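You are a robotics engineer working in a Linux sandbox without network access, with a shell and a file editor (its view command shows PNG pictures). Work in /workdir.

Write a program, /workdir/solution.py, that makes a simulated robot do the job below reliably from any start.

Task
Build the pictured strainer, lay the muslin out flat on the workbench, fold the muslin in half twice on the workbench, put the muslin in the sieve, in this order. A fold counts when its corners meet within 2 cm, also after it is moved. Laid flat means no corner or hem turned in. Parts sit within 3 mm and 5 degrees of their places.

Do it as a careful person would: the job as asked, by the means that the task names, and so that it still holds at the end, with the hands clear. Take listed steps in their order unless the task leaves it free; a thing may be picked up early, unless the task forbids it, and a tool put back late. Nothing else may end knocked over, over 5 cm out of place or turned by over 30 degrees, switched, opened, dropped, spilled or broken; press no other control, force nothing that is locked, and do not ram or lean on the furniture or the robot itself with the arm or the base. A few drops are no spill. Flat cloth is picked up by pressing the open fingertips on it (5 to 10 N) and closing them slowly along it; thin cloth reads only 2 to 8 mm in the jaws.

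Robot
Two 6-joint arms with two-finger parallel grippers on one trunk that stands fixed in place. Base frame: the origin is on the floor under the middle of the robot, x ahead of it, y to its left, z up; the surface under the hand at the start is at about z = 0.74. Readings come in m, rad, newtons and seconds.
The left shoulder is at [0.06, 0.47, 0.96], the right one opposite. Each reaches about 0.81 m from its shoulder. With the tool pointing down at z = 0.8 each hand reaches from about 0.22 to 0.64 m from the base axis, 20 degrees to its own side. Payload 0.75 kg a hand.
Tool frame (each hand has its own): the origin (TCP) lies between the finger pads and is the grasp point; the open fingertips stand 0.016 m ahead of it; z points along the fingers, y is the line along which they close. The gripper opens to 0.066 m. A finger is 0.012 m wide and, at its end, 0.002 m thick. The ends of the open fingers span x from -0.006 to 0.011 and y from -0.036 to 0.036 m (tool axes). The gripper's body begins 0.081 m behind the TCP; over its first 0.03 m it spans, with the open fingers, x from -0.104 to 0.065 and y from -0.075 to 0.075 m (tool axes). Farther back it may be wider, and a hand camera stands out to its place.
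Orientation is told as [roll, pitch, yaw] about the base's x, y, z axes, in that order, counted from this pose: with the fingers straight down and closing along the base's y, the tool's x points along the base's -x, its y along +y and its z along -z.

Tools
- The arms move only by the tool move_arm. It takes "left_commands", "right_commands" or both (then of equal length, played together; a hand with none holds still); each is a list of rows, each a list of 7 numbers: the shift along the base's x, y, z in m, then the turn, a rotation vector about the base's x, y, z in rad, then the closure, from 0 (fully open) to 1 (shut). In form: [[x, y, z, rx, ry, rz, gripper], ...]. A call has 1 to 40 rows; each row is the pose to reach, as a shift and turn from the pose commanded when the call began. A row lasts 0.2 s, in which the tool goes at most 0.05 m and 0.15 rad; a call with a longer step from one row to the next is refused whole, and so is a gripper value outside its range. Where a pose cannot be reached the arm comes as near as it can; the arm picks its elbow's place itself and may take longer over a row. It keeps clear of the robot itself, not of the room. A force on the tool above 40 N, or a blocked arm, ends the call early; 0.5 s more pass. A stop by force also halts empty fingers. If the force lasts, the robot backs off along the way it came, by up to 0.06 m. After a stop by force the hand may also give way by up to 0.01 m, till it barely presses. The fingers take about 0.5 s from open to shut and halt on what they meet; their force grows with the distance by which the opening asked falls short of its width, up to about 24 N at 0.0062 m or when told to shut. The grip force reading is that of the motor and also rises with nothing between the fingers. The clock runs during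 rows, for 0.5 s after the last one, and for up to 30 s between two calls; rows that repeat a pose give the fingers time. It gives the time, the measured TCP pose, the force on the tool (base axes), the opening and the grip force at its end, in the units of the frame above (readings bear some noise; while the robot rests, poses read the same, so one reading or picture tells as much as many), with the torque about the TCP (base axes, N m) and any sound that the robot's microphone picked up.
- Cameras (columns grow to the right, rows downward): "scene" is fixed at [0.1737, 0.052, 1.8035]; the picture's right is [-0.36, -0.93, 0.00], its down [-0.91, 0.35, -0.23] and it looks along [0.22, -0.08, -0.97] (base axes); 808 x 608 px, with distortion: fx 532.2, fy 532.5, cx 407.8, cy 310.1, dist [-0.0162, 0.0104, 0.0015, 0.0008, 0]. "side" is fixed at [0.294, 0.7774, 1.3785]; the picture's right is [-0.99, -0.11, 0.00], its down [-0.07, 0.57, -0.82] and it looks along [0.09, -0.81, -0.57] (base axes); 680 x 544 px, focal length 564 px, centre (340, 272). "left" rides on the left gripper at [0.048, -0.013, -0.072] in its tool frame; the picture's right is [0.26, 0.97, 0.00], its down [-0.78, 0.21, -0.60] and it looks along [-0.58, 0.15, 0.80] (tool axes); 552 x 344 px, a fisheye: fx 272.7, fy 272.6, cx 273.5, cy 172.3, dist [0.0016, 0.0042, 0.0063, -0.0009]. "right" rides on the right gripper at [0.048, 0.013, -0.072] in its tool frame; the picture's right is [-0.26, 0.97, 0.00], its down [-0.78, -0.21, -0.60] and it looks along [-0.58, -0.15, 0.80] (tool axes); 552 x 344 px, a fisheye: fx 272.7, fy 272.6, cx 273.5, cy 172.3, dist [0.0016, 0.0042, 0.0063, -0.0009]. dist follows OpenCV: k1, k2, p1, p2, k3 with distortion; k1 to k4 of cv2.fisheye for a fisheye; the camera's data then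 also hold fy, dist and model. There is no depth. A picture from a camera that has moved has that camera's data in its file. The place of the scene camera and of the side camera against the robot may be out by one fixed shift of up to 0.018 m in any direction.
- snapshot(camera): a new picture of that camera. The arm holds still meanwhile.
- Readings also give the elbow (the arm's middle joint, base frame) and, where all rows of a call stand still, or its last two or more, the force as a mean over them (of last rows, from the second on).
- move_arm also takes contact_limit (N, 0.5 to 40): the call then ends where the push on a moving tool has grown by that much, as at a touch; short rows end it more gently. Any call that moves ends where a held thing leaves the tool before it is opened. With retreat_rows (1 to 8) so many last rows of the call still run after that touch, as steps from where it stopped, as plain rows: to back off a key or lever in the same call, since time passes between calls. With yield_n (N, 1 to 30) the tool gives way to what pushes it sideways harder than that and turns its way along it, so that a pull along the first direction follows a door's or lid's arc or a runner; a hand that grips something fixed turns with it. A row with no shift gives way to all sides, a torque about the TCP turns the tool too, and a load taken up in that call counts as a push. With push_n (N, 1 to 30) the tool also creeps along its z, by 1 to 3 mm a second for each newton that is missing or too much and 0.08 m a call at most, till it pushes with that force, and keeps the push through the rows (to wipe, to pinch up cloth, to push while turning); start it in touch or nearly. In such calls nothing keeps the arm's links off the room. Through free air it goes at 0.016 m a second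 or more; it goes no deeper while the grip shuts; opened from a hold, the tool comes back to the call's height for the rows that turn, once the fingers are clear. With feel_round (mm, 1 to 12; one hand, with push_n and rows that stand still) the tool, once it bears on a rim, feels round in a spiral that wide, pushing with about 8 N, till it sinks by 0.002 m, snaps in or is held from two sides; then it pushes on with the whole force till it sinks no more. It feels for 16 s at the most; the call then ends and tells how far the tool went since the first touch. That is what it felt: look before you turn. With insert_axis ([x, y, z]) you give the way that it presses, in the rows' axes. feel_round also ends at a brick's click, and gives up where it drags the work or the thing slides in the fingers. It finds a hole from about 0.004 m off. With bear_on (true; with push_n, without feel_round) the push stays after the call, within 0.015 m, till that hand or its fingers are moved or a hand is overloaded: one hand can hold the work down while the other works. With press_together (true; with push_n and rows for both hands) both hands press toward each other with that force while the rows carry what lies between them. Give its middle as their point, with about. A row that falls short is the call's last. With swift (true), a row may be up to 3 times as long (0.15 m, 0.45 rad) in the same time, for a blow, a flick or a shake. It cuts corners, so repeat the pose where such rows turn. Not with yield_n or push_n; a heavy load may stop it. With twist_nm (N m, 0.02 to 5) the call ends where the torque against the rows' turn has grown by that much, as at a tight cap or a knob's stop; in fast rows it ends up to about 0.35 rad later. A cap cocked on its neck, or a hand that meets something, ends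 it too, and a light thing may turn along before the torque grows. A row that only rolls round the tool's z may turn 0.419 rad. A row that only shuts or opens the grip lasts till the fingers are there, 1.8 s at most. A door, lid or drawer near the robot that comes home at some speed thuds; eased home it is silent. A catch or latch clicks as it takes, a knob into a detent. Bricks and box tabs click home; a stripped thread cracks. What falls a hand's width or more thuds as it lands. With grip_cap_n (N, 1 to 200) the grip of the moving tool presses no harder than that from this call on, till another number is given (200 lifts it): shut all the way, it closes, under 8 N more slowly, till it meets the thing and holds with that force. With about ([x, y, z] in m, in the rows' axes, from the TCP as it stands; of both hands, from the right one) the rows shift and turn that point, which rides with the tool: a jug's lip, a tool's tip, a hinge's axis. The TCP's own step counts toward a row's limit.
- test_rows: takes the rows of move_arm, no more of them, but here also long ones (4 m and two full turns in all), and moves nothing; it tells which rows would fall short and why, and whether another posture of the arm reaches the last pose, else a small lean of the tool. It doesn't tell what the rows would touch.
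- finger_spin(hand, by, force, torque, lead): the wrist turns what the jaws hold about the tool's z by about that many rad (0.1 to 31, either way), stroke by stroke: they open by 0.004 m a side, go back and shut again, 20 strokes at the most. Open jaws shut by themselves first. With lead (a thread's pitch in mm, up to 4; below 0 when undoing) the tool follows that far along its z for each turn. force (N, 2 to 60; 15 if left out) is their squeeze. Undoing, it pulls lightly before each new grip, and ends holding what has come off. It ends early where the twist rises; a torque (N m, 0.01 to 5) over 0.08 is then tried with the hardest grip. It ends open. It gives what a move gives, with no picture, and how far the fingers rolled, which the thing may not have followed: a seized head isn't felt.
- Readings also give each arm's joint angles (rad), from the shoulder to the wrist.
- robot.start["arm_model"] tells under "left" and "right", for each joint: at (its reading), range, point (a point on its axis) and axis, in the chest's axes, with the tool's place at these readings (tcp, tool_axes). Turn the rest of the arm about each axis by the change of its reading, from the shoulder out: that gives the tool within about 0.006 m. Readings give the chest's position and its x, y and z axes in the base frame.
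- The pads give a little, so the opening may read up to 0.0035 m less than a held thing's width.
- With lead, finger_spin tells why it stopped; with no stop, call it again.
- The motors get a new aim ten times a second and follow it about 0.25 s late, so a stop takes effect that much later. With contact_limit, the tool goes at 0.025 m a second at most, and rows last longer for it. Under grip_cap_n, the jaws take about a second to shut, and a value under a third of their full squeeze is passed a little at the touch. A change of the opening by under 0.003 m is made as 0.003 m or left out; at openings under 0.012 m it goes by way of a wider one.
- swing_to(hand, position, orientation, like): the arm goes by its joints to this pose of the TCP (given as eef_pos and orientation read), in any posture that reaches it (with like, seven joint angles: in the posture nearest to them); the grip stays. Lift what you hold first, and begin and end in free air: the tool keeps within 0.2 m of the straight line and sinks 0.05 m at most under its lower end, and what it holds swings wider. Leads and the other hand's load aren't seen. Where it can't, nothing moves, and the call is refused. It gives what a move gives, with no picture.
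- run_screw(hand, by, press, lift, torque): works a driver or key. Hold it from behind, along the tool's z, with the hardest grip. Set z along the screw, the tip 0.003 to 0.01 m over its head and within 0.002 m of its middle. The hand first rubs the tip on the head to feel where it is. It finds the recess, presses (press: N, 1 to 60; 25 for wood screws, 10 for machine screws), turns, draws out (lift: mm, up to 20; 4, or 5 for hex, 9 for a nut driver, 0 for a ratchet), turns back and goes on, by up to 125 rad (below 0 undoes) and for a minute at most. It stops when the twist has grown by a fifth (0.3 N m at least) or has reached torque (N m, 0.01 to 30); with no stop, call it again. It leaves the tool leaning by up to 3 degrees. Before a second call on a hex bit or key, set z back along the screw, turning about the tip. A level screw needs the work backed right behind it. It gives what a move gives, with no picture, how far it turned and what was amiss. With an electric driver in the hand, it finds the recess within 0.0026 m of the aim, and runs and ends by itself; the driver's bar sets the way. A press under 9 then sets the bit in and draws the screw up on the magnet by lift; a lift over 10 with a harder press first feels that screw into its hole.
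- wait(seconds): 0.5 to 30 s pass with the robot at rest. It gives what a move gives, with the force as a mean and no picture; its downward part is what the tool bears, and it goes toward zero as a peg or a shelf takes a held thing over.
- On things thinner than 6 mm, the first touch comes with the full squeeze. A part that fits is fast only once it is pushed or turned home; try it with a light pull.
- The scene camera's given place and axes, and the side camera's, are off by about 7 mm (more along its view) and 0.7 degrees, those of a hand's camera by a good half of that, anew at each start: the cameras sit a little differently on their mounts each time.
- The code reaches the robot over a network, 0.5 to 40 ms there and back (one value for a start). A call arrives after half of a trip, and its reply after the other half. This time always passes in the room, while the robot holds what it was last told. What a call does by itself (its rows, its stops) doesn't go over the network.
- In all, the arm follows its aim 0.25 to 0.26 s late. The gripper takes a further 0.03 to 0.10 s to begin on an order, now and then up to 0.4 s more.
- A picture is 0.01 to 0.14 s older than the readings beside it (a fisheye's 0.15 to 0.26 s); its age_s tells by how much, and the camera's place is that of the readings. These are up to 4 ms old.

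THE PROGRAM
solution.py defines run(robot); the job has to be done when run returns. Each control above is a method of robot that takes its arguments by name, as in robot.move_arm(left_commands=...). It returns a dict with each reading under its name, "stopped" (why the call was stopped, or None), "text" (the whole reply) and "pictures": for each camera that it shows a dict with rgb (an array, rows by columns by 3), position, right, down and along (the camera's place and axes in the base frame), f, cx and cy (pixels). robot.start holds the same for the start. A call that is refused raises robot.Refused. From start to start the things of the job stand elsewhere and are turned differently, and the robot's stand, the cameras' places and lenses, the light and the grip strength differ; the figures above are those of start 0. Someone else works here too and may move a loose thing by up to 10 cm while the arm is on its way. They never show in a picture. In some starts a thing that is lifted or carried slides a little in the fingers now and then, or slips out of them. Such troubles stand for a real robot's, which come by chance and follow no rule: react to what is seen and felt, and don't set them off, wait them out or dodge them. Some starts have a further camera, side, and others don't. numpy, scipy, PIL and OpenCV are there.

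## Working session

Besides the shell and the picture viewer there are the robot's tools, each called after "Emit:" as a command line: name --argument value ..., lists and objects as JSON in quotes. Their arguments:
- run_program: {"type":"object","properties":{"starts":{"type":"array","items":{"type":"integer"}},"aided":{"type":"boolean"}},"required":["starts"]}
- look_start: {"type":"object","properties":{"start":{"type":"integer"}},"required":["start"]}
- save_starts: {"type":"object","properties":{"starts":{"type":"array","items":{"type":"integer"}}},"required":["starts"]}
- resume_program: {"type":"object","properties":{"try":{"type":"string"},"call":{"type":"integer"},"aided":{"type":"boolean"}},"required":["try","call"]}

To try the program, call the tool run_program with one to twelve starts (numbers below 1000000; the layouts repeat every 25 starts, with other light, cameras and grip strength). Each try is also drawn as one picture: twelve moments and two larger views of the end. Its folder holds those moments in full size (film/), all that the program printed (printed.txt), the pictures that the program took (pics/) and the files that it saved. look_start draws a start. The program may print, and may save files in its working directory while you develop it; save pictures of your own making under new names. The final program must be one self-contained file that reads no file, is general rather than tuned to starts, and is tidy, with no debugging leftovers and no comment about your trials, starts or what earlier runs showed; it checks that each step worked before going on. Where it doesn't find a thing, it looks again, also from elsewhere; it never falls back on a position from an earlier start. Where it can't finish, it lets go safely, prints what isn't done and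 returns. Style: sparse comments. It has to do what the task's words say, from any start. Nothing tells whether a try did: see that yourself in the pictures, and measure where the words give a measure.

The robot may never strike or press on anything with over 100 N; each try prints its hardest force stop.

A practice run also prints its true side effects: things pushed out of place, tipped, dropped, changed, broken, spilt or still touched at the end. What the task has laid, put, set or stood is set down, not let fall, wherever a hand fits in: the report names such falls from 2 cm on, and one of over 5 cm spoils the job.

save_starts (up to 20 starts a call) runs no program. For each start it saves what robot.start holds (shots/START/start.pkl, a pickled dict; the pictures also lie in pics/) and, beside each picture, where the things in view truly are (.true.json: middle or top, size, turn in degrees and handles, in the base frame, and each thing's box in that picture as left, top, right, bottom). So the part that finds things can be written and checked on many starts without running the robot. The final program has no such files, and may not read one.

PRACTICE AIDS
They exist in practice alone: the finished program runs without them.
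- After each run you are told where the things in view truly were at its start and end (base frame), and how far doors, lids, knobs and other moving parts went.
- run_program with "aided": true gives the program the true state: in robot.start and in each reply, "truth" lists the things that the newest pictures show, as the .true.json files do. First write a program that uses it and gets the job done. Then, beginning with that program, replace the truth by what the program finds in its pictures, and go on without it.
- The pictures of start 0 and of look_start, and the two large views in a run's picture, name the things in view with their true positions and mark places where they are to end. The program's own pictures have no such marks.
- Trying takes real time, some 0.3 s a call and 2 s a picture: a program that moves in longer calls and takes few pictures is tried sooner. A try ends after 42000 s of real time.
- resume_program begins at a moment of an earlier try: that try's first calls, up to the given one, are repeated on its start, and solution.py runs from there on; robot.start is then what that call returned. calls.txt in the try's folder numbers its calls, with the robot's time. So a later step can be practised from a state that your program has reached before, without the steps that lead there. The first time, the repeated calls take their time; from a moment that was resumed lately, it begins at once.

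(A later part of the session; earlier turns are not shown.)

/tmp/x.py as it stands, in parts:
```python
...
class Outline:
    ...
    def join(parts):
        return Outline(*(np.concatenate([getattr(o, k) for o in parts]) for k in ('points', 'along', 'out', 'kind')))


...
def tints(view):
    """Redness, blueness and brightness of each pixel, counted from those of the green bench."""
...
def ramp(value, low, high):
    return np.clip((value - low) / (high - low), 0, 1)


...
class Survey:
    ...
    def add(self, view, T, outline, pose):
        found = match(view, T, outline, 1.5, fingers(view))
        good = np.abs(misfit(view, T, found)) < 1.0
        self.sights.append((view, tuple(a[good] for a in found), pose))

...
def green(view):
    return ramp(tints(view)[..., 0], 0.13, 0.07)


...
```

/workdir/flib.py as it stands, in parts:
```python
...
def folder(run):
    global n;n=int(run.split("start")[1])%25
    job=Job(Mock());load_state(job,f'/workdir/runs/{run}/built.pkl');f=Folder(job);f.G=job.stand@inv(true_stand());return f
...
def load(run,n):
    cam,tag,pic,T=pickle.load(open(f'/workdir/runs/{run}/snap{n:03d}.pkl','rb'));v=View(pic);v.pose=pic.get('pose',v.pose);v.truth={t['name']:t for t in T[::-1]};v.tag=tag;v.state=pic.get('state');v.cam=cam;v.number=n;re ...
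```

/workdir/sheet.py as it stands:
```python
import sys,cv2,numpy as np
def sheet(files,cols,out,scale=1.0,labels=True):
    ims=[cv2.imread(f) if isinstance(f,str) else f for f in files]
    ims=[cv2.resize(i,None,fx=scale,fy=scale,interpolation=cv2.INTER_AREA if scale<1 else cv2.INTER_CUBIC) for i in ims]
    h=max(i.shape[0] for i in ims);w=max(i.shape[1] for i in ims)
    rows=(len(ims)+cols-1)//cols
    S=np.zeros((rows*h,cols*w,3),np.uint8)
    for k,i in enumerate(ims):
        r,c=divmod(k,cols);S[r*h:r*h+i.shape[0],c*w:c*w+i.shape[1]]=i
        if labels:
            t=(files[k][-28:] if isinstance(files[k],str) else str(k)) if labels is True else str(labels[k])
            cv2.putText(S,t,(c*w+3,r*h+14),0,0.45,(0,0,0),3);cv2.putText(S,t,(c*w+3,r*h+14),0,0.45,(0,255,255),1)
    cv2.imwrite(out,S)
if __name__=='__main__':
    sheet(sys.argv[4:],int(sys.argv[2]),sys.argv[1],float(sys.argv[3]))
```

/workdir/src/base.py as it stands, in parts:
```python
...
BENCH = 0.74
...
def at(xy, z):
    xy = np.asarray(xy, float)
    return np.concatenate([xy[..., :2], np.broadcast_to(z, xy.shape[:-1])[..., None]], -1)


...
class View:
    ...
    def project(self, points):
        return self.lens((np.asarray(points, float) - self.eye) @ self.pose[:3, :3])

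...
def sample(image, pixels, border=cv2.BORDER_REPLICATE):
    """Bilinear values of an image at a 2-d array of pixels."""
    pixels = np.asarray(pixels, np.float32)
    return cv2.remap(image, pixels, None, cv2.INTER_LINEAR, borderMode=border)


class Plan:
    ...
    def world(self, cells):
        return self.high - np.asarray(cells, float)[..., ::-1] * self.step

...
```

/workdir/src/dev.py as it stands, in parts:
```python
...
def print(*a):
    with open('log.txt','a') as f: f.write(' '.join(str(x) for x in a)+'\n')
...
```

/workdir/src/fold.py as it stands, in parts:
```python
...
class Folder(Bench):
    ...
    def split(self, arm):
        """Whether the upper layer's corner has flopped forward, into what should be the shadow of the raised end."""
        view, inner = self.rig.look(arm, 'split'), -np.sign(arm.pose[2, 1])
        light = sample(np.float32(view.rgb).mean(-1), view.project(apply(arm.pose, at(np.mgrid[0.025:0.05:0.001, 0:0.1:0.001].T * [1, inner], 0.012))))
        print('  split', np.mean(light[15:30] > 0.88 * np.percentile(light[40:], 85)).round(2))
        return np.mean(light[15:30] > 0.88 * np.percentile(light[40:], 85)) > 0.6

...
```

View /workdir/v/a.png

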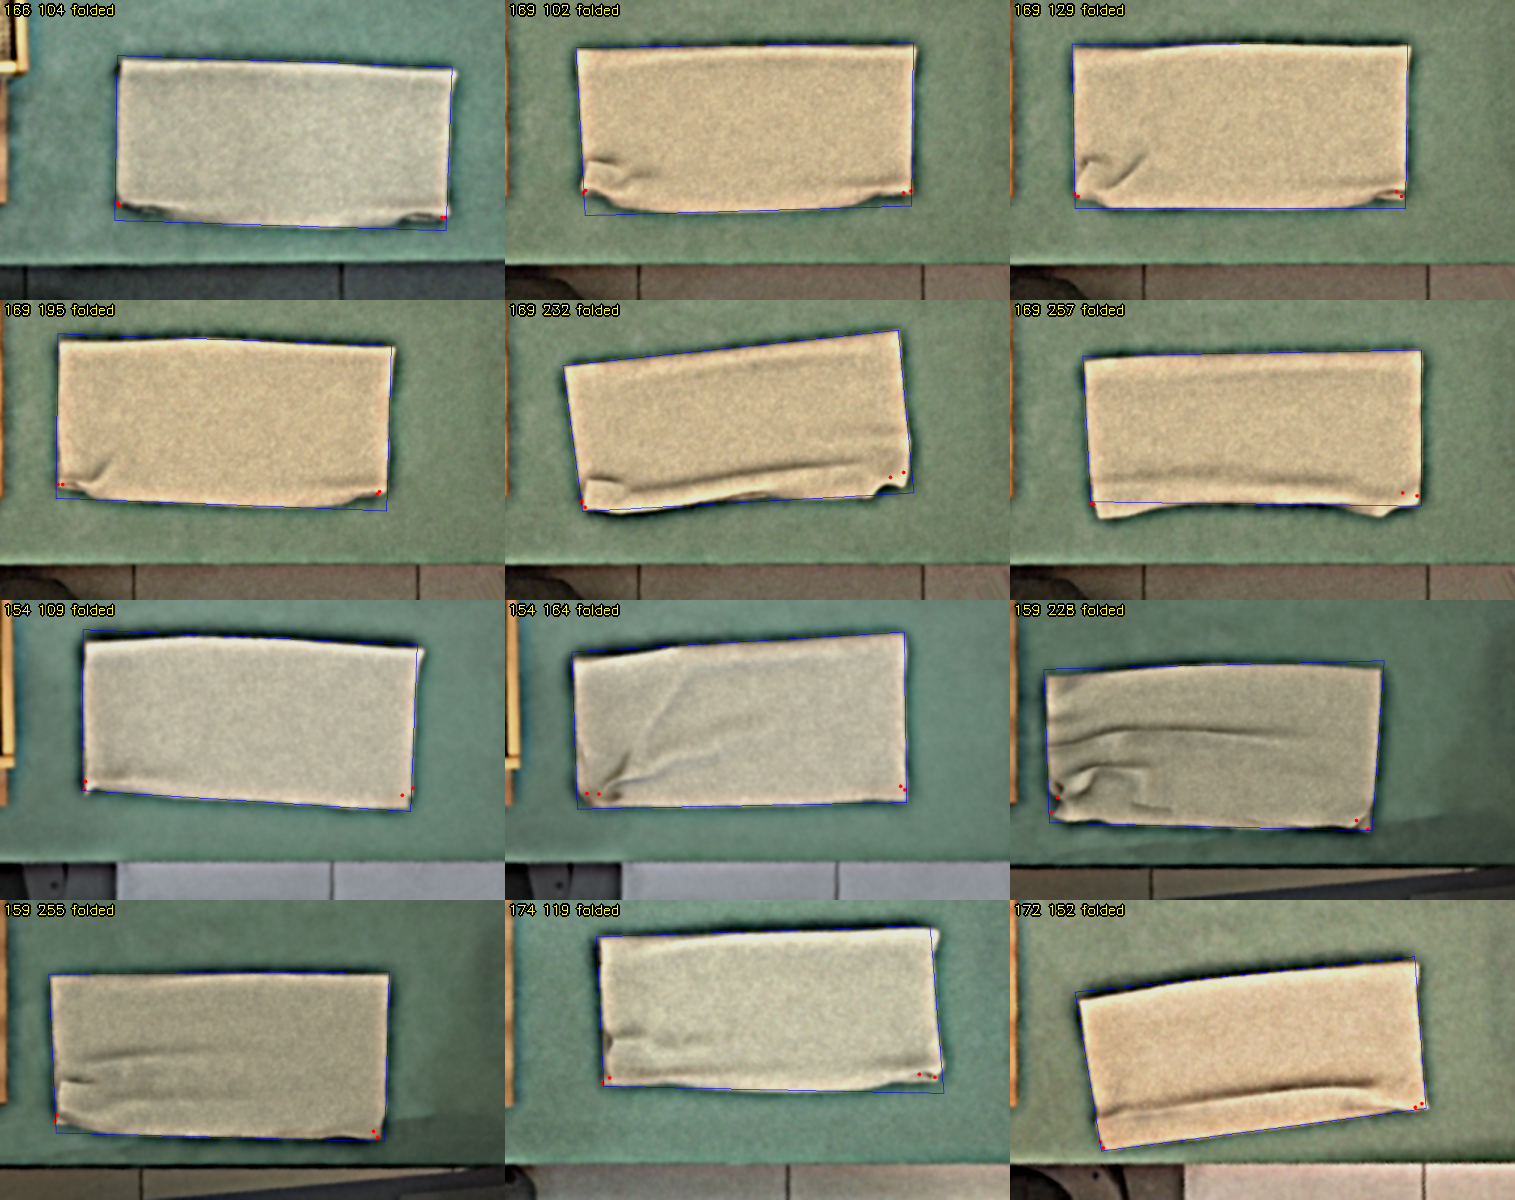

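```bash
cd /workdir && for s in 150 151 153 156 163 165 166 174; do echo "== $s"; grep -E "^(RAW2|COMB|WIPED|FOLD2|UP|DOWN|END|BACK)" runs/084_start$s/log.txt | tr -s ' ' | sed 's/\[ /[/g' | cut -c1-120; done
```

```text
== 150
RAW2 749 [10 -11] [2 -2] [18 -9] [15 -5] z [1 2 19 23] gap 20 27 # 196
COMB 775 [-13 -117] [2 0] [20 6] [14 0] z [1 2 16 23] gap 21 26 # 199
WIPED 804 [-3 -109] [1 0] [11 7] [7 2] z [1 2 14 15] gap 13 18 # 202
FOLD2 820 [-14 -111] [3 3] [12 8] [6 1] z [1 2 15 16] gap 14 20 # 205
UP 862 [-16 -47] [7 19] [14 26] [13 23] z [393 402 400 404] gap 29 30 # 213
DOWN 870 [181 260] [6 13] [13 11] [7 11] z [162 180 186 187] gap 17 29 # 216
END 876 [-85 59] [7 3] [19 2] [15 0] z [144 149 163 164] gap 19 27 # 217
== 151
RAW2 570 [16 -8] [0 5] [16 -1] [8 -2] z [1 7 3 27] gap 17 27 # 179
COMB 596 [7 -102] [-3 -1] [8 8] [4 0] z [1 4 3 11] gap 14 14 # 182
WIPED 625 [19 -101] [-3 0] [3 5] [1 0] z [1 5 4 9] gap 8 8 # 185
FOLD2 642 [3 -107] [-1 2] [4 7] [4 3] z [1 4 4 8] gap 9 9 # 188
UP 674 [-4 -62] [4 4] [8 11] [8 8] z [377 379 371 375] gap 13 15 # 196
DOWN 683 [205 240] [4 -1] [13 2] [10 -2] z [183 188 187 188] gap 13 14 # 199
END 688 [-76 64] [2 2] [7 2] [4 -4] z [144 149 149 153] gap 7 11 # 200
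== 153
RAW2 428 [11 -19] [-5 -2] [2 1] [-1 -11] z [1 5 2 11] gap 12 15 # 135
COMB 454 [8 -119] [0 -5] [1 3] [8 -10] z [1 4 2 7] gap 15 16 # 138
WIPED 484 [15 -121] [-1 -5] [1 3] [7 -10] z [1 4 2 6] gap 14 15 # 141
FOLD2 500 [7 -127] [2 -1] [2 6] [8 -7] z [1 5 3 8] gap 14 15 # 144
BACK 550 [15 -37] [3 -1] [8 6] [7 -7] z [1 5 3 7] gap 13 14 # 151
UP 583 [4 -56] [4 0] [6 8] [7 -4] z [380 381 377 380] gap 12 12 # 158
DOWN 591 [209 250] [3 -3] [9 2] [2 -7] z [187 188 190 184] gap 11 13 # 161
END 596 [-72 71] [3 -2] [9 2] [6 -10] z [144 149 147 151] gap 12 14 # 162
RAW2 918 [12 -13] [4 -4] [5 6] [15 -21] z [3 8 13 31] gap 29 38 # 231
COMB 944 [7 -110] [3 1] [1 7] [23 -5] z [2 3 9 26] gap 25 34 # 234
WIPED 974 [13 -113] [4 1] [1 7] [7 -3] z [2 3 8 21] gap 12 20 # 237
FOLD2 990 [4 -114] [4 1] [2 6] [8 -3] z [2 4 8 21] gap 11 21 # 240
UP 1024 [0 -56] [3 2] [4 8] [10 -2] z [383 381 380 381] gap 12 12 # 248
DOWN 1032 [205 249] [3 1] [7 4] [7 -7] z [187 188 191 185] gap 11 13 # 251
END 1038 [-76 69] [2 -2] [5 0] [10 -11] z [145 149 154 162] gap 15 23 # 252
== 156
RAW2 638 [0 -9] [2 5] [6 -12] [15 0] z [1 6 16 25] gap 18 28 # 187
COMB 664 [10 -103] [-1 5] [12 -9] [4 -5] z [1 3 5 16] gap 19 19 # 190
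WIPED 693 [16 -106] [-1 6] [15 -7] [-1 -4] z [1 1 4 8] gap 20 20 # 193
FOLD2 710 [9 -107] [0 7] [14 -6] [2 -7] z [1 1 3 14] gap 18 19 # 196
UP 747 [8 -51] [3 6] [7 -10] [3 0] z [375 371 367 382] gap 17 19 # 204
DOWN 755 [218 245] [6 4] [4 -10] [-6 -6] z [186 189 176 191] gap 16 19 # 207
END 760 [-66 73] [5 4] [6 -14] [-4 -9] z [144 144 147 160] gap 18 22 # 208
== 163
RAW2 474 [11 -10] [8 5] [10 7] [4 -2] z [1 1 1 28] gap 12 29 # 125
COMB 499 [-17 -114] [2 6] [-2 0] [2 -4] z [1 5 4 7] gap 10 10 # 128
WIPED 527 [-9 -119] [1 6] [-3 0] [0 -4] z [1 5 4 6] gap 10 10 # 131
FOLD2 543 [-14 -121] [2 6] [-1 1] [1 -3] z [1 5 5 6] gap 9 9 # 134
UP 583 [-20 -48] [4 8] [5 7] [7 5] z [385 391 394 393] gap 9 13 # 142
DOWN 591 [130 216] [3 6] [1 6] [-2 3] z [164 173 175 176] gap 6 13 # 145
END 596 [-68 43] [1 6] [-4 4] [-4 0] z [144 147 147 151] gap 7 8 # 146
RAW2 922 [2 -8] [11 -5] [-10 -5] [3 -13] z [1 10 2 24] gap 21 27 # 210
COMB 947 [-13 -106] [11 4] [-3 -10] [11 -12] z [1 8 1 19] gap 19 24 # 213
WIPED 977 [3 -107] [11 6] [-4 -11] [4 -12] z [1 4 1 16] gap 22 22 # 216
FOLD2 993 [-17 -113] [11 6] [2 -5] [12 -9] z [1 6 1 19] gap 15 24 # 219
UP 1045 [-15 -50] [11 21] [7 12] [7 10] z [389 388 402 396] gap 24 24 # 228
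DOWN 1053 [135 215] [18 9] [0 11] [2 6] z [163 175 180 176] gap 20 24 # 231
END 1059 [-64 55] [12 3] [-1 0] [4 -11] z [144 152 150 162] gap 17 22 # 232
== 165
RAW2 410 [12 1] [-13 2] [-3 -2] [8 -3] z [1 4 14 24] gap 21 29 # 122
COMB 437 [4 -96] [-13 -18] [-3 -9] [5 -2] z [1 1 4 11] gap 24 26 # 125
WIPED 466 [22 -86] [-14 -17] [-6 -7] [4 -2] z [1 1 4 9] gap 23 25 # 128
FOLD2 483 [8 -84] [-15 -19] [-6 -7] [4 -3] z [1 1 3 10] gap 25 26 # 131
BACK 536 [29 -27] [-22 -7] [-9 -1] [-1 -10] z [1 1 4 10] gap 23 24 # 139
RAW2 733 [8 -18] [5 -5] [7 13] [11 10] z [6 14 22 22] gap 18 22 # 197
COMB 759 [-2 -110] [6 1] [4 10] [5 6] z [4 14 14 15] gap 10 14 # 200
WIPED 789 [18 -105] [3 1] [5 11] [5 6] z [4 12 12 13] gap 12 14 # 203
FOLD2 805 [-4 -102] [3 2] [5 9] [5 3] z [3 11 13 14] gap 10 14 # 206
== 166
RAW2 457 [18 -6] [1 5] [2 7] [4 9] z [1 1 1 14] gap 10 16 # 146
COMB 484 [14 -104] [-3 7] [-7 0] [-1 2] z [1 1 1 3] gap 8 8 # 149
WIPED 511 [23 -103] [-3 7] [-8 1] [-2 2] z [1 1 1 3] gap 8 8 # 152
FOLD2 527 [9 -109] [-2 6] [-6 2] [0 1] z [1 1 1 3] gap 6 6 # 155
UP 561 [22 -51] [3 7] [3 7] [5 4] z [400 401 406 401] gap 8 10 # 163
DOWN 569 [165 254] [4 4] [0 5] [3 0] z [184 188 191 189] gap 6 9 # 166
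END 574 [-65 66] [4 3] [2 3] [6 -3] z [144 144 145 148] gap 7 8 # 167
== 174
RAW2 1073 [14 -1] [0 0] [-6 0] [5 -8] z [1 2 2 25] gap 14 27 # 258
COMB 1100 [-24 -106] [1 -1] [-2 -8] [5 -8] z [1 1 1 9] gap 9 12 # 261
WIPED 1128 [-12 -105] [0 -1] [-4 -7] [-2 -7] z [0 1 1 8] gap 8 11 # 264
FOLD2 1145 [-26 -110] [1 1] [-3 -6] [-1 -9] z [0 2 1 7] gap 10 11 # 267
BACK 1199 [-8 -4] [1 0] [-5 -4] [-4 -6] z [0 2 1 6] gap 8 9 # 275
```

```bash
cd /workdir && cat > t103.py <<'EOF'
import glob,re,sys,numpy as np
def nums(s): return [int(x) for x in re.findall(r'-?\d+',s)]
f=lambda x:','.join(map(str,x))
rows=[]
for d in sorted(glob.glob('runs/0[789]*_start*')):
    if d[5:8] not in sys.argv[1:]: continue
    L=[l.strip() for l in open(d+'/log.txt')];k=0
    for i,s in enumerate(L):
        k+=s.startswith('RAW1')
        if s.startswith('FOLD2'):
            def last(k): return next((x for x in L[:i][::-1] if x.startswith(k)),'')
            j=next((j for j in range(i,len(L)) if L[j].startswith('state')),len(L))
            def nxt(k): return next((x for x in L[i:j] if x.startswith(k)),'')
            a,b=nums(last('folded')),nums(nxt('folded'))
            if d[5:8]<'084':
                a[:4]=np.add(a[:4],[1,2,1,2]) if a else []
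                if b: b[:4]=np.add(b[:4],-1)
            n=nums(s[5:]);e=nums(nxt('END'))
            rows.append((n[-3],f"{d[5:8]}_{d.split('start')[1]:3} k{k} r1 {f(nums(last('RAW1')[4:])[1:5]):16} S {f(a[:4]):13} {f(a[4:]):10} P {f(b[:4]):13} {f(b[4:]):10} | {f(n[3:9]):22} z {f(n[9:13]):12} g {n[-3]}/{n[-2]} {nxt('scooped')[8:12]} "+(f'end {e[-3]}/{e[-2]}' if e else '')))
for r in sorted(rows): print(r[1])
EOF
python3 t103.py 078 083 084
```

```text
078_113 k1 r1 -5,-9,23,14      S -3,4,3,3      0,0,0,4    P -2,0,-1,-5    0,0,0,0    | 3,-1,3,1,2,-2          z 3,3,11,13    g 3/10 2.7  end 3/12
078_115 k1 r1 13,-1,6,4        S -4,4,5,2      0,0,0,1    P -2,-3,-3,0    0,0,0,0    | 0,2,-4,1,-1,-1         z 1,1,9,9      g 4/9 2.2  end 7/11
084_166 k2 r1 4,4,-3,17        S -5,1,4,6      0,0,0,0    P 2,-2,0,0      0,0,0,0    | -2,6,-6,2,0,1          z 1,1,1,3      g 6/6 2.5  end 7/8
078_119 k2 r1 -3,4,-8,15       S -2,-2,2,-2    0,0,0,2    P 0,0,-3,-5     0,0,1,0    | -4,-3,-4,-4,3,-7       z 1,5,6,8      g 8/10 6.5  end 23/24
078_109 k1 r1 10,-17,3,-3      S 2,3,4,1       0,0,1,0    P -1,-2,-2,0    0,0,0,0    | 3,-1,4,8,9,4           z 1,7,8,14     g 9/16 2.7  end 6/13
084_151 k2 r1 -2,0,6,15        S -7,5,2,0      0,0,0,0    P -3,-2,-1,1    0,0,0,0    | -1,2,4,7,4,3           z 1,4,4,8      g 9/9 2.4  end 7/11
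084_163 k1 r1 12,4,-1,8        S -1,4,5,6      0,0,0,0    P -2,-3,-2,0    0,0,0,0    | 2,6,-1,1,1,-3          z 1,5,5,6      g 9/9 2.9  end 7/8
083_148 k2 r1 7,3,-2,22        S 2,2,2,-7      0,6,3,0    P 2,0,-1,-5     0,0,0,0    | 0,10,-2,9,5,7          z 1,1,1,9      g 10/12 7.5  end 13/14
084_165 k2 r1 6,-7,11,7        S -2,4,5,2      2,0,0,0    P                          | 3,2,5,9,5,3            z 3,11,13,14   g 10/14  
084_174 k4 r1 0,0,-6,9         S -2,8,5,-2     0,0,4,0    P -2,-2,-1,8    1,0,1,3    | 1,1,-3,-6,-1,-9        z 0,2,1,7      g 10/11 1.9  
084_153 k2 r1 6,-5,5,-5        S -1,5,6,5      0,3,0,0    P 2,0,-2,-1     0,0,0,0    | 4,1,2,6,8,-3           z 2,4,8,21     g 11/21 3.1  end 15/23
083_127 k1 r1 2,3,8,15         S 3,4,3,5       2,0,0,0    P -2,-3,0,6     0,0,0,2    | 2,2,-3,-5,0,-10        z 1,3,3,12     g 12/15 2.7  end 11/15
078_100 k1 r1 23,-3,1,11       S 0,7,4,6       0,6,0,0    P 0,0,-3,-1     0,0,0,0    | 10,8,4,9,6,2           z 1,2,2,13     g 13/14 2.6  end 12/16
083_146 k1 r1 4,3,-3,7         S -2,3,3,6      2,0,0,0    P 6,-2,-4,-1    3,0,0,0    | -2,8,-2,11,2,-2        z 3,2,2,6      g 14/14 3.2  end 12/12
084_150 k2 r1 2,-3,10,12       S 0,5,7,5       0,0,0,1    P -1,0,-2,1     0,0,0,0    | 3,3,12,8,6,1           z 1,2,15,16    g 14/20 4.1  end 19/27
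084_153 k1 r1 -4,-5,-2,7       S -2,5,6,3      0,0,0,3    P 1,-1,-2,-1    0,0,0,0    | 2,-1,2,6,8,-7          z 1,5,3,8      g 14/15 7.1  end 12/14
078_103 k1 r1 -1,-3,5,0        S -1,5,2,-1     1,0,0,2    P 3,-2,-3,-2    4,0,0,0    | -1,0,-2,8,2,-6         z 1,3,1,6      g 15/15 3.1  end 15/16
084_163 k2 r1 10,-6,-7,20      S 0,0,4,6       0,1,0,1    P -2,-5,-2,3    0,0,0,0    | 11,6,2,-5,12,-9        z 1,6,1,19     g 15/24 2.7  end 17/22
078_106 k1 r1 15,-3,-7,2       S 1,2,6,6       4,0,0,0    P 0,-1,1,0      1,0,0,1    | 14,6,1,1,3,-2          z 1,1,12,14    g 16/19 4.7  end 18/20
083_133 k1 r1 -7,1,-9,14       S 1,7,5,8       3,6,0,0    P -3,-2,0,0     1,0,7,4    | -9,-7,-3,-15,-2,-9     z 3,1,5,17     g 16/18 2.5  end 22/22
078_122 k1 r1 -9,-3,8,4        S 1,1,3,-1      1,0,0,0    P 13,-3,-2,-1   7,5,0,4    | -6,-4,-12,8,-9,-9      z 1,6,8,13     g 17/18  
078_120 k2 r1 8,6,4,12         S -5,3,4,9      4,0,0,0    P 2,-2,-3,2     2,0,0,0    | 6,15,0,5,0,-2          z 5,2,5,7      g 18/19 2.0  end 26/26
084_156 k3 r1 2,2,2,26         S -6,0,6,6      0,0,2,6    P -2,-1,0,3     2,0,0,0    | 0,7,14,-6,2,-7         z 1,1,3,14     g 18/19 2.7  end 18/22
083_142 k1 r1 -4,-8,8,-4       S 5,1,6,-3      8,4,0,0    P 1,-5,2,-2     3,0,1,3    | -5,-10,-7,-3,-2,-19    z 1,5,6,9      g 19/21 2.3  end 184/193
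084_172 k3 r1 7,1,-4,13        S 1,3,5,6       0,0,3,0    P 5,-4,-2,9     7,0,0,0    | 3,9,-2,-9,0,-10        z 1,1,3,6      g 20/20  
084_165 k1 r1 -9,1,-6,12       S -3,4,6,-3     0,5,0,0    P 1,0,-2,5      1,0,0,0    | -15,-19,-6,-7,4,-3     z 1,1,3,10     g 25/26 1.6  
084_154 k3 r1 -11,1,1,6        S -3,2,7,1      4,6,0,0    P 26,-3,-2,-3   11,4,0,4   | -7,-6,-12,17,-4,-8     z 3,5,10,12    g 27/27  
083_132 k1 r1 -18,-16,7,-2     S 6,1,1,6       13,4,6,0   P 2,-9,0,8      4,0,0,5    | -11,-17,-15,-10,-9,-28 z 1,3,5,9      g 29/30 2.2  
083_139 k1 r1 -6,13,-5,8       S 0,5,6,7       5,0,0,0    P 6,-6,0,15     4,0,0,12   | -13,14,-28,8,-23,-3    z 2,1,5,4      g 29/29 2.0  end 31/33
078_101 k1 r1 -7,7,-10,15      S 4,9,-5,-4     0,2,7,0    P 0,-1,1,3      0,0,0,1    | -5,5,51,22,3,5         z 1,7,5,8      g 59/59 2.6  end 60/61
```

```bash
cd /workdir && for s in 150 151 153 154 156 163 165 166 169 172 174; do grep -E "^ *(pinch B|split|rolled|left behind|RAW1|RAW2)" runs/084_start$s/log.txt | awk -v s=$s '/RAW1/{printf "\n%s",s;next} /RAW2/{printf " OK";skip=1;next} /pinch B/{skip=0} !skip{printf " |%s",$0}' | tr -s ' ' | sed 's/\[ /[/g; s/tilt [-0-9.]* //g; s/ t[0-9]* s[-0-9]*//g' | grep pinch | cut -c1-330; done
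```

```text
150 | pinch B0 r2.0 # 181 | split 0.59 | rolled 2.0 [-49 3 46] [-42 -22 44] # 188 | left behind 0.0 1.0 OK
151 | pinch B0 r2.4 # 119 | split 0.62 | rolled 2.4 [-28 -12 10] [-45 18 31] # 126
151 | pinch B0 r4.6 # 164 | split 0.39 | rolled 4.2 [-33 16 23] [-41 -36 20] # 171 | left behind 0.0 1.0 OK
153 | pinch B0 r8.5 # 118 | pinch B1 r2.4 # 120 | split 0.1 | rolled 2.4 [-35 34 29] [-57 23 42] # 127 | left behind 0.0 1.0 OK
153 | pinch B0 r3.1 # 216 | split 0.0 | rolled 2.7 [-58 -9 41] [-46 -14 18] # 223 | left behind 0.0 1.0 OK
154 | pinch B0 r2.4 # 194 | split 0.04 | rolled 2.1 [-43 -16 33] [-27 -23 33] # 201 | left behind 0.0 1.0 OK
156 | pinch B0 r1.9 # 110 | split 0.74 | rolled 1.9 [-58 15 42] [-44 4 50] # 117
156 | pinch B0 r5.0 # 172 | split 0.0 | rolled 3.1 [-51 12 34] [-33 -14 62] # 179 | left behind 0.0 1.0 OK
163 | pinch B0 r3.1 # 110 | split 0.0 | rolled 3.0 [-50 12 45] [-38 -36 24] # 117 | left behind 0.0 1.0 OK
163 | pinch B0 r3.2 # 195 | split 0.0 | rolled 3.0 [-69 -8 38] [-52 -14 19] # 202 | left behind 0.0 1.0 OK
165 | pinch B0 r2.0 # 107 | split 0.45 | rolled 1.9 [-46 -25 39] [-25 -28 33] # 114 | left behind 0.0 1.0 OK
165 | pinch B0 r2.5 # 182 | split 0.0 | rolled 2.4 [-57 -17 29] [-46 -26 32] # 189 | left behind 0.0 1.0 OK
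166 | pinch B0 r2.2 # 131 | split 0.6 | rolled 2.2 [-53 29 25] [-48 19 48] # 138 | left behind 0.0 1.0 OK
169 | pinch B0 r8.5 # 158 | pinch B1 r7.6 # 160 | pinch B2 r2.1 # 162 | split 0.97 | rolled 1.8 [-46 26 45] [-25 -25 70] # 169
172 | pinch B0 r2.3 # 182 | split 0.39 | rolled 2.3 [-48 30 10] [-59 -15 35] # 189 | left behind 0.0 1.0 OK
174 | pinch B0 r7.4 # 204 | pinch B1 r6.7 # 206 | pinch B2 r2.2 # 208 | split 0.84 | rolled 2.2 [-35 28 19] [-44 -20 45] # 215
174 | pinch B0 r1.9 # 243 | split 0.02 | rolled 1.9 [-31 29 28] [-40 -10 60] # 250 | left behind 0.0 1.0 OK
```

```bash
cd /workdir && cat fl.sh; ./fl.sh 084 151 153 166 | cut -c1-150
```

```text
#!/bin/bash
r=$1; shift
for s in "$@"; do echo "=== $s"; grep -E "^state|spread|iron|wipe|turn|relay|pull|SLIP|pinch [HT]|hang|RAW1|FOLD2|ROOM" runs/${r}_start$s/log.txt | tr -s ' ' | sed -E 's/\[ /[/g; s/ s-?[0-9]+//g; s/ at \[.*\]//; s/pinch (.*) # [0-9]+/\1/; s/ f -?[0-9]+ -?[0-9]+//; s/(RAW1|FOLD2).*/ \1/' | tr -d '\n' | sed 's/state /\n/g'; echo; done
=== 151

257 0.22 # 83 spread 1 H0 l1.8 t9 r2.1 t14 hang [261 216]
300 0.81 48/35z3 75/81z1 6/6z1 9/6z10 # 92 iron
323 0.97 4/4z1 3/5z11 5/6z1 10/8z10 # 93
336 0.96 3/3z1 2/6z11 3/5z1 9/9z10 # 95 H0 l2.1 t13 r1.8 t15 RAW1 SLIP folded
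420 0.47 # 130 spread 1 T0 l0.0 t38 r0.0 t24 T1 l1.8 t35 r2.1 t21 hang [215 215]
475 0.69 98/98z1 92/64z14 4/7z1 2/3z9 # 143 iron
498 0.92 3/6z5 8/15z19 2/5z1 5/5z9 # 144 H0 l0.0 t35 r0.0 t23 H1 l2.1 t25 r9.1 t19 RAW1 FOLD2
720 0.28 # 205 spread 0 STOP 728.9 stroke<pinch<take<spread<fla in row 8 (right hand): the held thing left t T0 r1.8 t56
752 0.31 # 209 spread 1 H0 l2.1 t16 r1.0 t10 H1 r1.0 t10 H2 r1.8 t14 hang [243 251]
803 0.4 # 221 spread -1 T0 l0.0 t39 r2.1 t13 SLIP take
829 0.41 # 227 spread -1 T0 l1.8 t27 r1.8 t19 hang [211 221]
861 0.68 85/81z21 91/129z5 2/19z4 20/39z1 # 235 iron
884 0.84 2/3z1 8/13z1 38/46z4 52/64z2 # 236 turn -1
925 0.8 51/58z1 1/13z1 17/17z1 83/104z3 # 240 pull
937 0.82 53/58z1 6/10z1 5/10z1 78/97z4 # 241 iron
959 0.86 31/14z1 6/8z1 6/11z1 66/82z3 # 242 iron
980 0.87 24/13z1 8/7z1 6/11z1 63/82z3 # 243 wipe
993 0.87 3/3z1 12/7z1 39/22z1 43/58z3 # 244 relay 0 A turn 0 H0 l0.3 t27 r2.1 t7 H1 l1.8 t9 STOP 1045.1 stretch<lay<relay<flatten<wo in row 3 (right h
1062 0.26 # 253 spread 0 T0 r2.1 t40
1089 0.23 # 257 spread 1 H0 l1.8 t58 r2.1 t48 hang [239 172]
1119 0.44 # 265 spread -1 T0 l2.1 t40 r0.0 t34 T1 r1.8 t38 hang [179 208]
1170 0.71 93/116z24 83/89z15 3/11z1 24/7z9 # 275 iron
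=== 153

272 0.22 # 91 spread 1 H0 l1.7 t10 r2.0 t8 hang [217 213]
321 0.59 90/50z5 98/89z1 61/37z1 24/37z6 # 101 iron
345 0.86 40/31z4 9/14z14 2/1z1 63/67z5 # 102 iron
366 0.96 2/3z6 4/13z15 4/1z1 10/19z7 # 103 H0 l1.7 t8 r2.0 t27 RAW1 FOLD2
622 0.32 # 167 spread 0 T0 r0.0 t23 T1 r0.0 t22 T2 r2.0 t22
671 0.33 # 175 spread 1 H0 l1.4 t14 r2.0 t13 hang [231 255]
699 0.85 7/19z5 44/37z5 28/54z1 17/20z16 # 183 iron
722 0.92 2/6z1 39/34z7 3/5z5 15/17z16 # 184 turn -1
762 0.92 16/19z16 1/5z1 40/38z6 2/4z5 # 188 iron
783 0.94 14/18z16 2/5z1 28/36z9 2/4z5 # 189 wipe
796 0.94 10/11z14 2/5z1 28/36z9 2/4z5 # 190 relay 0 A H0 l1.7 t18 r1.4 t10 hang [246 250]
827 0.93 13/4z1 4/4z2 27/35z8 2/3z1 # 197 iron
848 0.99 3/6z1 4/5z2 13/30z16 5/5z1 # 198
848 0.99 3/6z1 4/5z2 12/30z16 7/5z1 # 199 H0 l1.7 t6 r1.4 t15 RAW1 FOLD2
=== 166

222 0.21 # 79 spread 1 H0 l1.5 t9 r2.1 t13 hang [249 227]
253 0.66 81/61z1 2/26z6 38/36z1 98/102z1 # 87 iron
275 0.81 7/4z1 60/16z-15 82/91z1 6/2z1 # 88 pull
286 0.85 6/4z1 30/14z18 71/71z1 5/2z1 # 89 iron
308 0.97 6/2z1 10/7z16 4/5z1 6/4z1 # 90 H0 l1.8 t12 r1.9 t17 RAW1 SLIP folded
347 0.49 126/144z4 126/144z7 11/123z1 10/120z1 # 107 spread 1 T0 l1.6 t18 r2.2 t20 hang [208 240]
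383 0.89 51/50z2 32/15z4 6/5z1 6/7z1 # 115 iron
405 0.97 3/2z1 5/3z4 6/4z1 5/5z1 # 116 H0 l1.8 t4 r1.3 t15 RAW1 FOLD2
606 0.34 # 172 spread 0 STOP 627.3 stroke<pinch<take<spread<fla in row 2 (right hand): the held thing left t T0 r0.3 t19 T1 r2.1 t3
656 0.4 # 178 spread 1 H0 l1.9 t17 r1.9 t4 hang [228 238]
688 0.48 # 186 spread -1 T0 l1.2 t49 r0.0 t29 T1 r3.4 t18 hang [219 216]
737 0.36 # 196 spread -1 T0 l1.8 t23 r2.2 t18 hang [205 213]
778 0.28 # 204 spread 0 T0 r2.7 t32
806 0.21 # 208 spread 1 H0 l2.2 t39 r3.4 t17 hang [137 237]
837 0.57 116/192z21 79/86z1 23/67z1 60/15z16 # 216 iron
860 0.9 3/7z1 12/14z8 32/79z1 18/6z2 # 217 wipe
872 0.89 4/8z1 15/5z13 34/81z1 15/6z3 # 218 turn 1
960 0.92 3/5z13 35/79z1 4/4z2 17/33z1 # 227 iron
981 0.95 4/3z13 4/3z3 4/3z1 14/32z1 # 228
982 0.95 4/3z13 4/3z3 4/3z1 15/32z1 # 229 turn -1
1044 0.93 17/34z1 0/8z13 9/8z3 4/1z2 # 235 iron
1064 0.95 13/29z1 -1/8z13 3/4z3 4/3z2 # 236 H0 l1.6 t8 r1.6 t16 RAW1 SLIP folded
1104 0.5 126/128z5 125/136z1 3/135z10 19/107z1 # 253 spread 1 T0 l1.9 t9 r0.0 t27 T1 r1.6 t17 hang [234 230]
1160 0.89 31/37z1 42/11z1 2/3z3 -1/3z1 # 263 iron
```

```bash
cd /workdir && for s in 165 154 172 159 166; do grep -E "^ *(half|RAW1)" runs/084_start$s/log.txt | tr -s ' ' | sed 's/\[ /[/g; s/ w -*[0-9]*//; s/RAW1.*/@/; s/half//; s/lead//' | tr -d '\n' | tr '@' '\n' | sed "s/^/$s/"; done; cat st.py; python3 st.py 4 0.55 084_start165:half 084_start154:half 084_start172:half
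```

```text
165  [5 0]  [47 28] off [3 8 -2 1] # 93  [2 0]  [26 5] off [2 9 -2 2] # 94  [3 0]  [11 -12] off [8 6 -2 2] # 95  [13 0]  [11 -16] off [3 12 -3 3] # 96  [21 0]  [8 -7] off [2 9 -3 4] # 97
165  [2 0]  [0 -2] off [-4 4 -3 3] # 172
154  [3 27]  [14 8] off [12 -2 7 -2] # 97  [1 26]  [4 3] off [11 0 6 -2] # 98  [0 26]  [3 5] off [12 -1 6 -2] # 99  [0 25]  [3 0] off [11 -1 7 -2] # 100  [0 25]  [3 1] off [11 -1 6 -3] # 101
154  [10 21]  [5 -5] off [32 -11 0 2] # 152  [5 22]  [3 -6] off [29 -12 0 2] # 153  [6 25]  [8 -3] off [21 -12 2 1] # 154  [9 25]  [6 -2] off [21 -12 2 0] # 155  [6 25]  [3 -3] off [19 -12 2 1] # 156
154  [0 28]  [-4 10] off [15 -8 1 0] # 180  [0 26]  [-4 5] off [18 -9 0 1] # 181  [0 25]  [-5 2] off [20 -8 -1 1] # 182  [7 24]  [-3 1] off [18 -8 0 1] # 183  [6 24]  [-3 1] off [19 -7 -1 1] # 184
172  [20 0]  [-4 -2] off [10 -18 10 -14] # 98  [24 0]  [4 3] off [5 2 11 2] # 99  [21 0]  [-1 -1] off [5 1 12 3] # 100  [14 0]  [1 1] off [10 -29 10 -25] # 101
172  [40 0]  [-21 12] off [10 -57 42 -47] # 142  [16 19]  [-7 23] off [4 0 29 -2] # 143  [17 8]  [-11 6] off [-2 0 26 -16] # 144
172  [12 1]  [20 -16] off [7 5 8 2] # 170  [22 1]  [9 -6] off [7 4 7 2] # 171  [14 0]  [6 -5] off [7 5 8 3] # 172
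159  [2 0]  [35 17] off [4 1 7 -10] # 107  [0 1]  [22 7] off [4 0 11 -6] # 108
159  [16 0]  [3 -6] off [2 1 5 -2] # 191  [12 0]  [11 5] off [2 3 5 -1] # 192
159  [8 0]  [6 -9] off [3 1 -1 1] # 219  [8 0]  [5 -3] off [2 1 0 0] # 220
159  [4 0]  [6 0] off [3 3 1 1] # 247
166  [0 0]  [-22 -24] off [-1 -2 -1 -3] # 95  [7 0]  [13 8] off [8 -2 3 -5] # 96
166  [3 1]  [10 -2] off [3 2 2 -6] # 121
166  [20 5]  [9 -23] off [2 7 -1 -3] # 241  [13 0]  [2 -5] off [4 -1 1 -4] # 242
# st.py cols scale RUN:n,n|tag,.. ... : bench-frame plan views of scene snaps with true corners
from flib import *
ims=[];lab=[]
for arg in sys.argv[3:]:
    run,ns=arg.split(':');f=folder(run)
    tags=[t for t in ns.split(',') if not t.isdigit()];nums=[int(t) for t in ns.split(',') if t.isdigit()]
    for v in snaps(run,['scene:']):
        if v.number not in nums and v.tag not in tags: continue
        u,w=np.mgrid[.16:-.28:-.001,-.08:-.56:-.001];im=sample(v.rgb,v.project(at(f.world(np.stack([u,w],-1)),BENCH+.003)))[...,::-1].copy()
        g=im.astype(float);im=np.uint8(np.clip(g+2.0*(g-cv2.GaussianBlur(g,(0,0),6)),0,255)*.9)
        if 'muslin' in v.truth:
            for c in tc(f,v):
                a,b=f.local(c[:2]);cv2.circle(im,(int((-.08-b)*1000),int((.16-a)*1000)),3,(0,0,255),-1)
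        ims.append(im);lab.append(f'{run[9:]} {v.number} {v.tag}')
sheet(ims,int(sys.argv[1]),'/workdir/v/a.png',float(sys.argv[2]),lab)
```

```bash
cd /workdir && python3 st.py 4 0.75 084_start165:93,95,97 084_start154:101,152,184 084_start172:98,99,101,142,144,172
```

```text
(no output)
```

View /workdir/v/a.png

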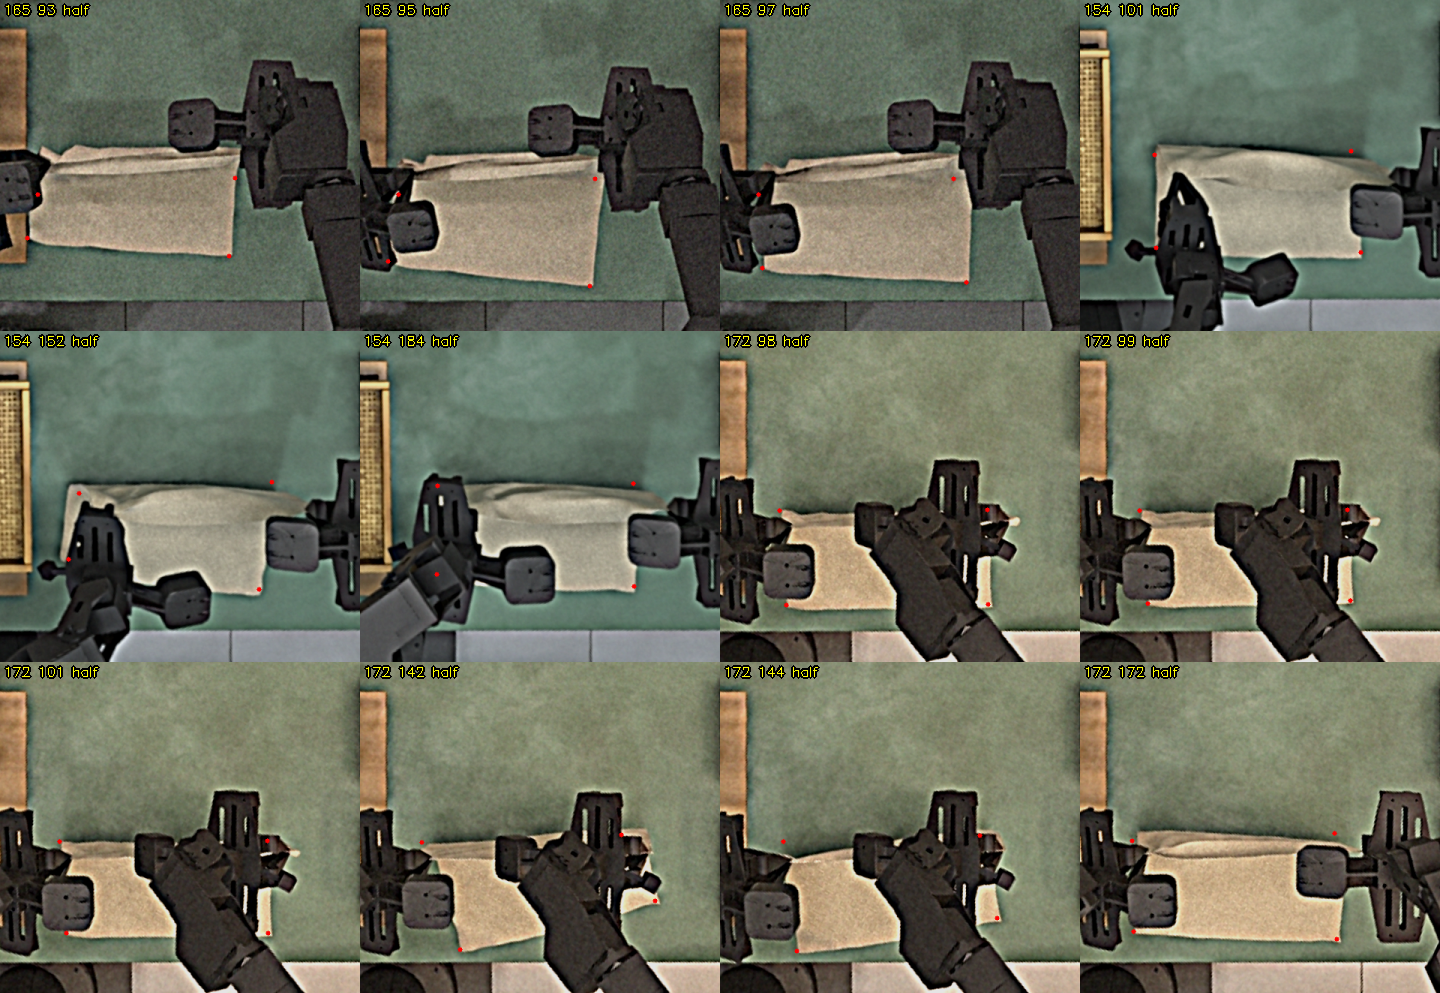

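```bash
cd /workdir && for s in 174 165 153 150 163; do echo == $s; grep -E "^ *(stance|jutted|brink|low|scooped|left behind|SHORT|STOP)" runs/084_start$s/log.txt | grep -v "behind 0.0 1.0" | tr -s ' ' | sed 's/\[ /[/g' | cut -c1-130 | tail -12; done; tail -3 runs/084_start165/log.txt | cut -c1-300; grep -h STOP runs/084_start159/log.txt | cut -c1-150; grep -n "72" runs/084_start159/calls.txt | grep -i "stop" | head -3 | cut -c1-300
```

```text
== 174
 STOP 881.6 stroke<pinch<take<take_edge< in row 7 (right hand): the force on the tool
 STOP 928.6 stroke<pinch<take<second_fol in row 8 (right hand): the force on the tool
 STOP 937.5 stroke<pinch<take<second_fol in row 9 (right hand): the force on the tool
 STOP 974.2 stroke<pinch<take<take_edge< in row 7 (right hand): the held thing left t
 STOP 975.7 stroke<pinch<take<take_edge< in row 3 (right hand): the held thing left t
 stance 0.003 [0.4 0.66 0.16] [17 25 32] [-0.5 0.2 -1.21] 23
 jutted [3 0] true [19 5] 21 # 270
 brink 5 # 271
 low [-12 -31 -24] tips [-12 -17 -10] [-19 -13 -3] [-26 -17 -3] [-26 -18 6]
 scooped 1.9 [-19 30 -11] [-8 3 -31] [-1 4 -32] [0 0 -31] # 273
 left behind 0.63 0.0
 SHORT 1179.0 scoop<pick_up<work<_run_code left row 5: the arm would meet the 
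== 165
 STOP 324.9 stroke<pinch<take<take_edge< in row 2 (left hand): the held thing left th
 stance 0.003 [0.4 0.8 0.08] [14 27 39] [0.27 0.26 -2.01] 15
 jutted [-3 1] true [19 8] 21 # 134
 brink 0 # 135
 low [-10 -36 -26] tips [-13 -3 -6] [-34 -16 -9] [-23 -7 0] [-13 -6 8]
 scooped 1.6 [-19 35 -29] [-3 7 -43] [-16 4 -46] [-18 3 -39] # 137
 left behind 0.77 0.0
 STOP 615.0 stroke<pinch<take<take_edge< in row 10 (right hand): the held thing left 
 SHORT 645.8 release<put_down<flatten<wor left row 4: the arm would meet the 
 STOP 717.9 stroke<pinch<take<second_fol in row 8 (right hand): the force on the tool
== 153
 scooped 7.1 [-1 2 -24] [-8 -4 -34] [-14 1 -36] [-7 -7 -27] # 150
 jutted [-2 -1] true [14 -2] 20 # 153
 brink 4 # 154
 low [-4 -36 -26] tips [-12 -29 -14] [-24 -19 -1] [-20 -13 -3] [-20 -24 4]
 scooped 2.7 [-5 1 -38] [-8 -3 -36] [-15 -2 -41] [-7 -5 -31] # 156
 left behind 0.02 0.63
 stance 0.003 [0.6 0.87 0. ] [7 26 37] [1.06 0.28 -2.83] 1
 jutted [-2 -1] true [5 -1] 20 # 243
 brink 4 # 244
 low [-4 -36 -25] tips [-29 -19 -3] [-26 -17 -2] [-26 -11 1] [-26 -21 15]
 scooped 3.1 [-1 2 -39] [-5 2 -39] [-9 1 -43] [-7 -4 -32] # 246
 left behind 0.03 0.46
== 150
 STOP 549.1 stretch<lay<relay<flatten<wo in row 3 (right hand): the held thing left t
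 SHORT 559.8 put_down<flatten<work<_run_c left row 22: the arm is stretched; 
 SHORT 573.8 visit<withdraw<put_down<flat left row 6: joint 4, 6 at its end (
 stance 0.003 [0.2 0.52 0.16] [18 17 22] [-0.29 0.66 -1.34] 58
 jutted [-2 1] true [10 1] 21 # 208
 brink 8 # 209
 SHORT 849.7 scoop<pick_up<work<_run_code left row 4: the arm would meet the 
 low [-14 -22 -17] tips [-24 -20 -18] [-23 -16 -13] [-20 -12 7] [-28 -17 6]
 scooped 4.1 [8 7 -11] [5 8 -32] [1 3 -37] [6 1 -37] # 211
== 163
 stance 0.003 [0.3 0.59 0.16] [18 21 27] [-0.38 0.24 -1.35] 29
 jutted [-1 -1] true [21 -3] 21 # 137
 brink 2 # 138
 low [-14 -24 -21] tips [-13 -24 -20] [-22 -18 -9] [-24 -19 -10] [-26 -20 -2]
 scooped 2.9 [7 1 -9] [5 1 -21] [8 1 -23] [9 -3 -21] # 140
 stance 0.003 [0.3 0.59 0.16] [18 21 27] [-0.38 0.24 -1.35] 29
 jutted [4 0] true [14 2] 21 # 222
 jutted [-1 -2] true [11 -1] 22 # 223
 brink 1 # 224
 low [-14 -28 -19] tips [-19 -25 -10] [-16 -13 4] [-27 -19 -3] [-23 -28 17]
 SHORT 1036.5 scoop<pick_up<work<_run_code left row 11: the arm would meet the
 scooped 2.7 [1 1 -10] [-13 0 -28] [4 -1 -29] [1 -2 -24] # 226
FAIL Failure('there is no room to pick the folded muslin up') [('run', 2811), ('work', 2585), ('pick_up', 2473), ('plan_scoop', 2445)]
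Not done: putting it in the sieve (there is no room to pick the folded muslin up).
DONE 840
   STOP 407.8 stroke<pinch<take<take_edge< in row 2 (left hand): the held thing left th
   STOP 458.4 stroke<pinch<take<take_edge< in row 8 (right hand): the held thing left t
   STOP 837.7 stroke<pinch<take<spread<fla in row 2 (right hand): the held thing left t
   STOP 1152.4 stroke<pinch<take<take_edge< in row 2 (right hand): the held thing left t
   STOP 1158.0 stroke<pinch<take<take_edge< in row 7 (right hand): the force on the tool
   STOP 1190.6 stroke<pinch<take<second_fol in row 7 (right hand): the force on the tool
```

```bash
cd /workdir && cat > t104.py <<'EOF'
from flib import *
ims=[];lab=[]
for r,k in [('084_start172',101),('084_start165',97),('084_start154',184),('084_start159',191),('084_start174',233),('084_start150',261)]:
    f=folder(r);v=load(r,k)
    u,w=np.mgrid[.0:-.26:-.001,-.08:-.56:-.001];px=v.project(at(f.world(np.stack([u,w],-1)),BENCH+.003))
    a,b,l=tints(v).transpose(2,0,1);g=lambda x:np.uint8(np.dstack([sample(np.float32(x),px)]*3)*255)
    ims+=[sample(v.rgb,px)[...,::-1].copy(),g(green(v)),g(green(v)*ramp(l,-.7,-.5))];lab+=[r[9:]+' '+v.tag,'green','new']
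sheet(ims,3,'/workdir/v/a.png',.7,lab)
EOF
python3 t104.py
```

```text
(no output)
```

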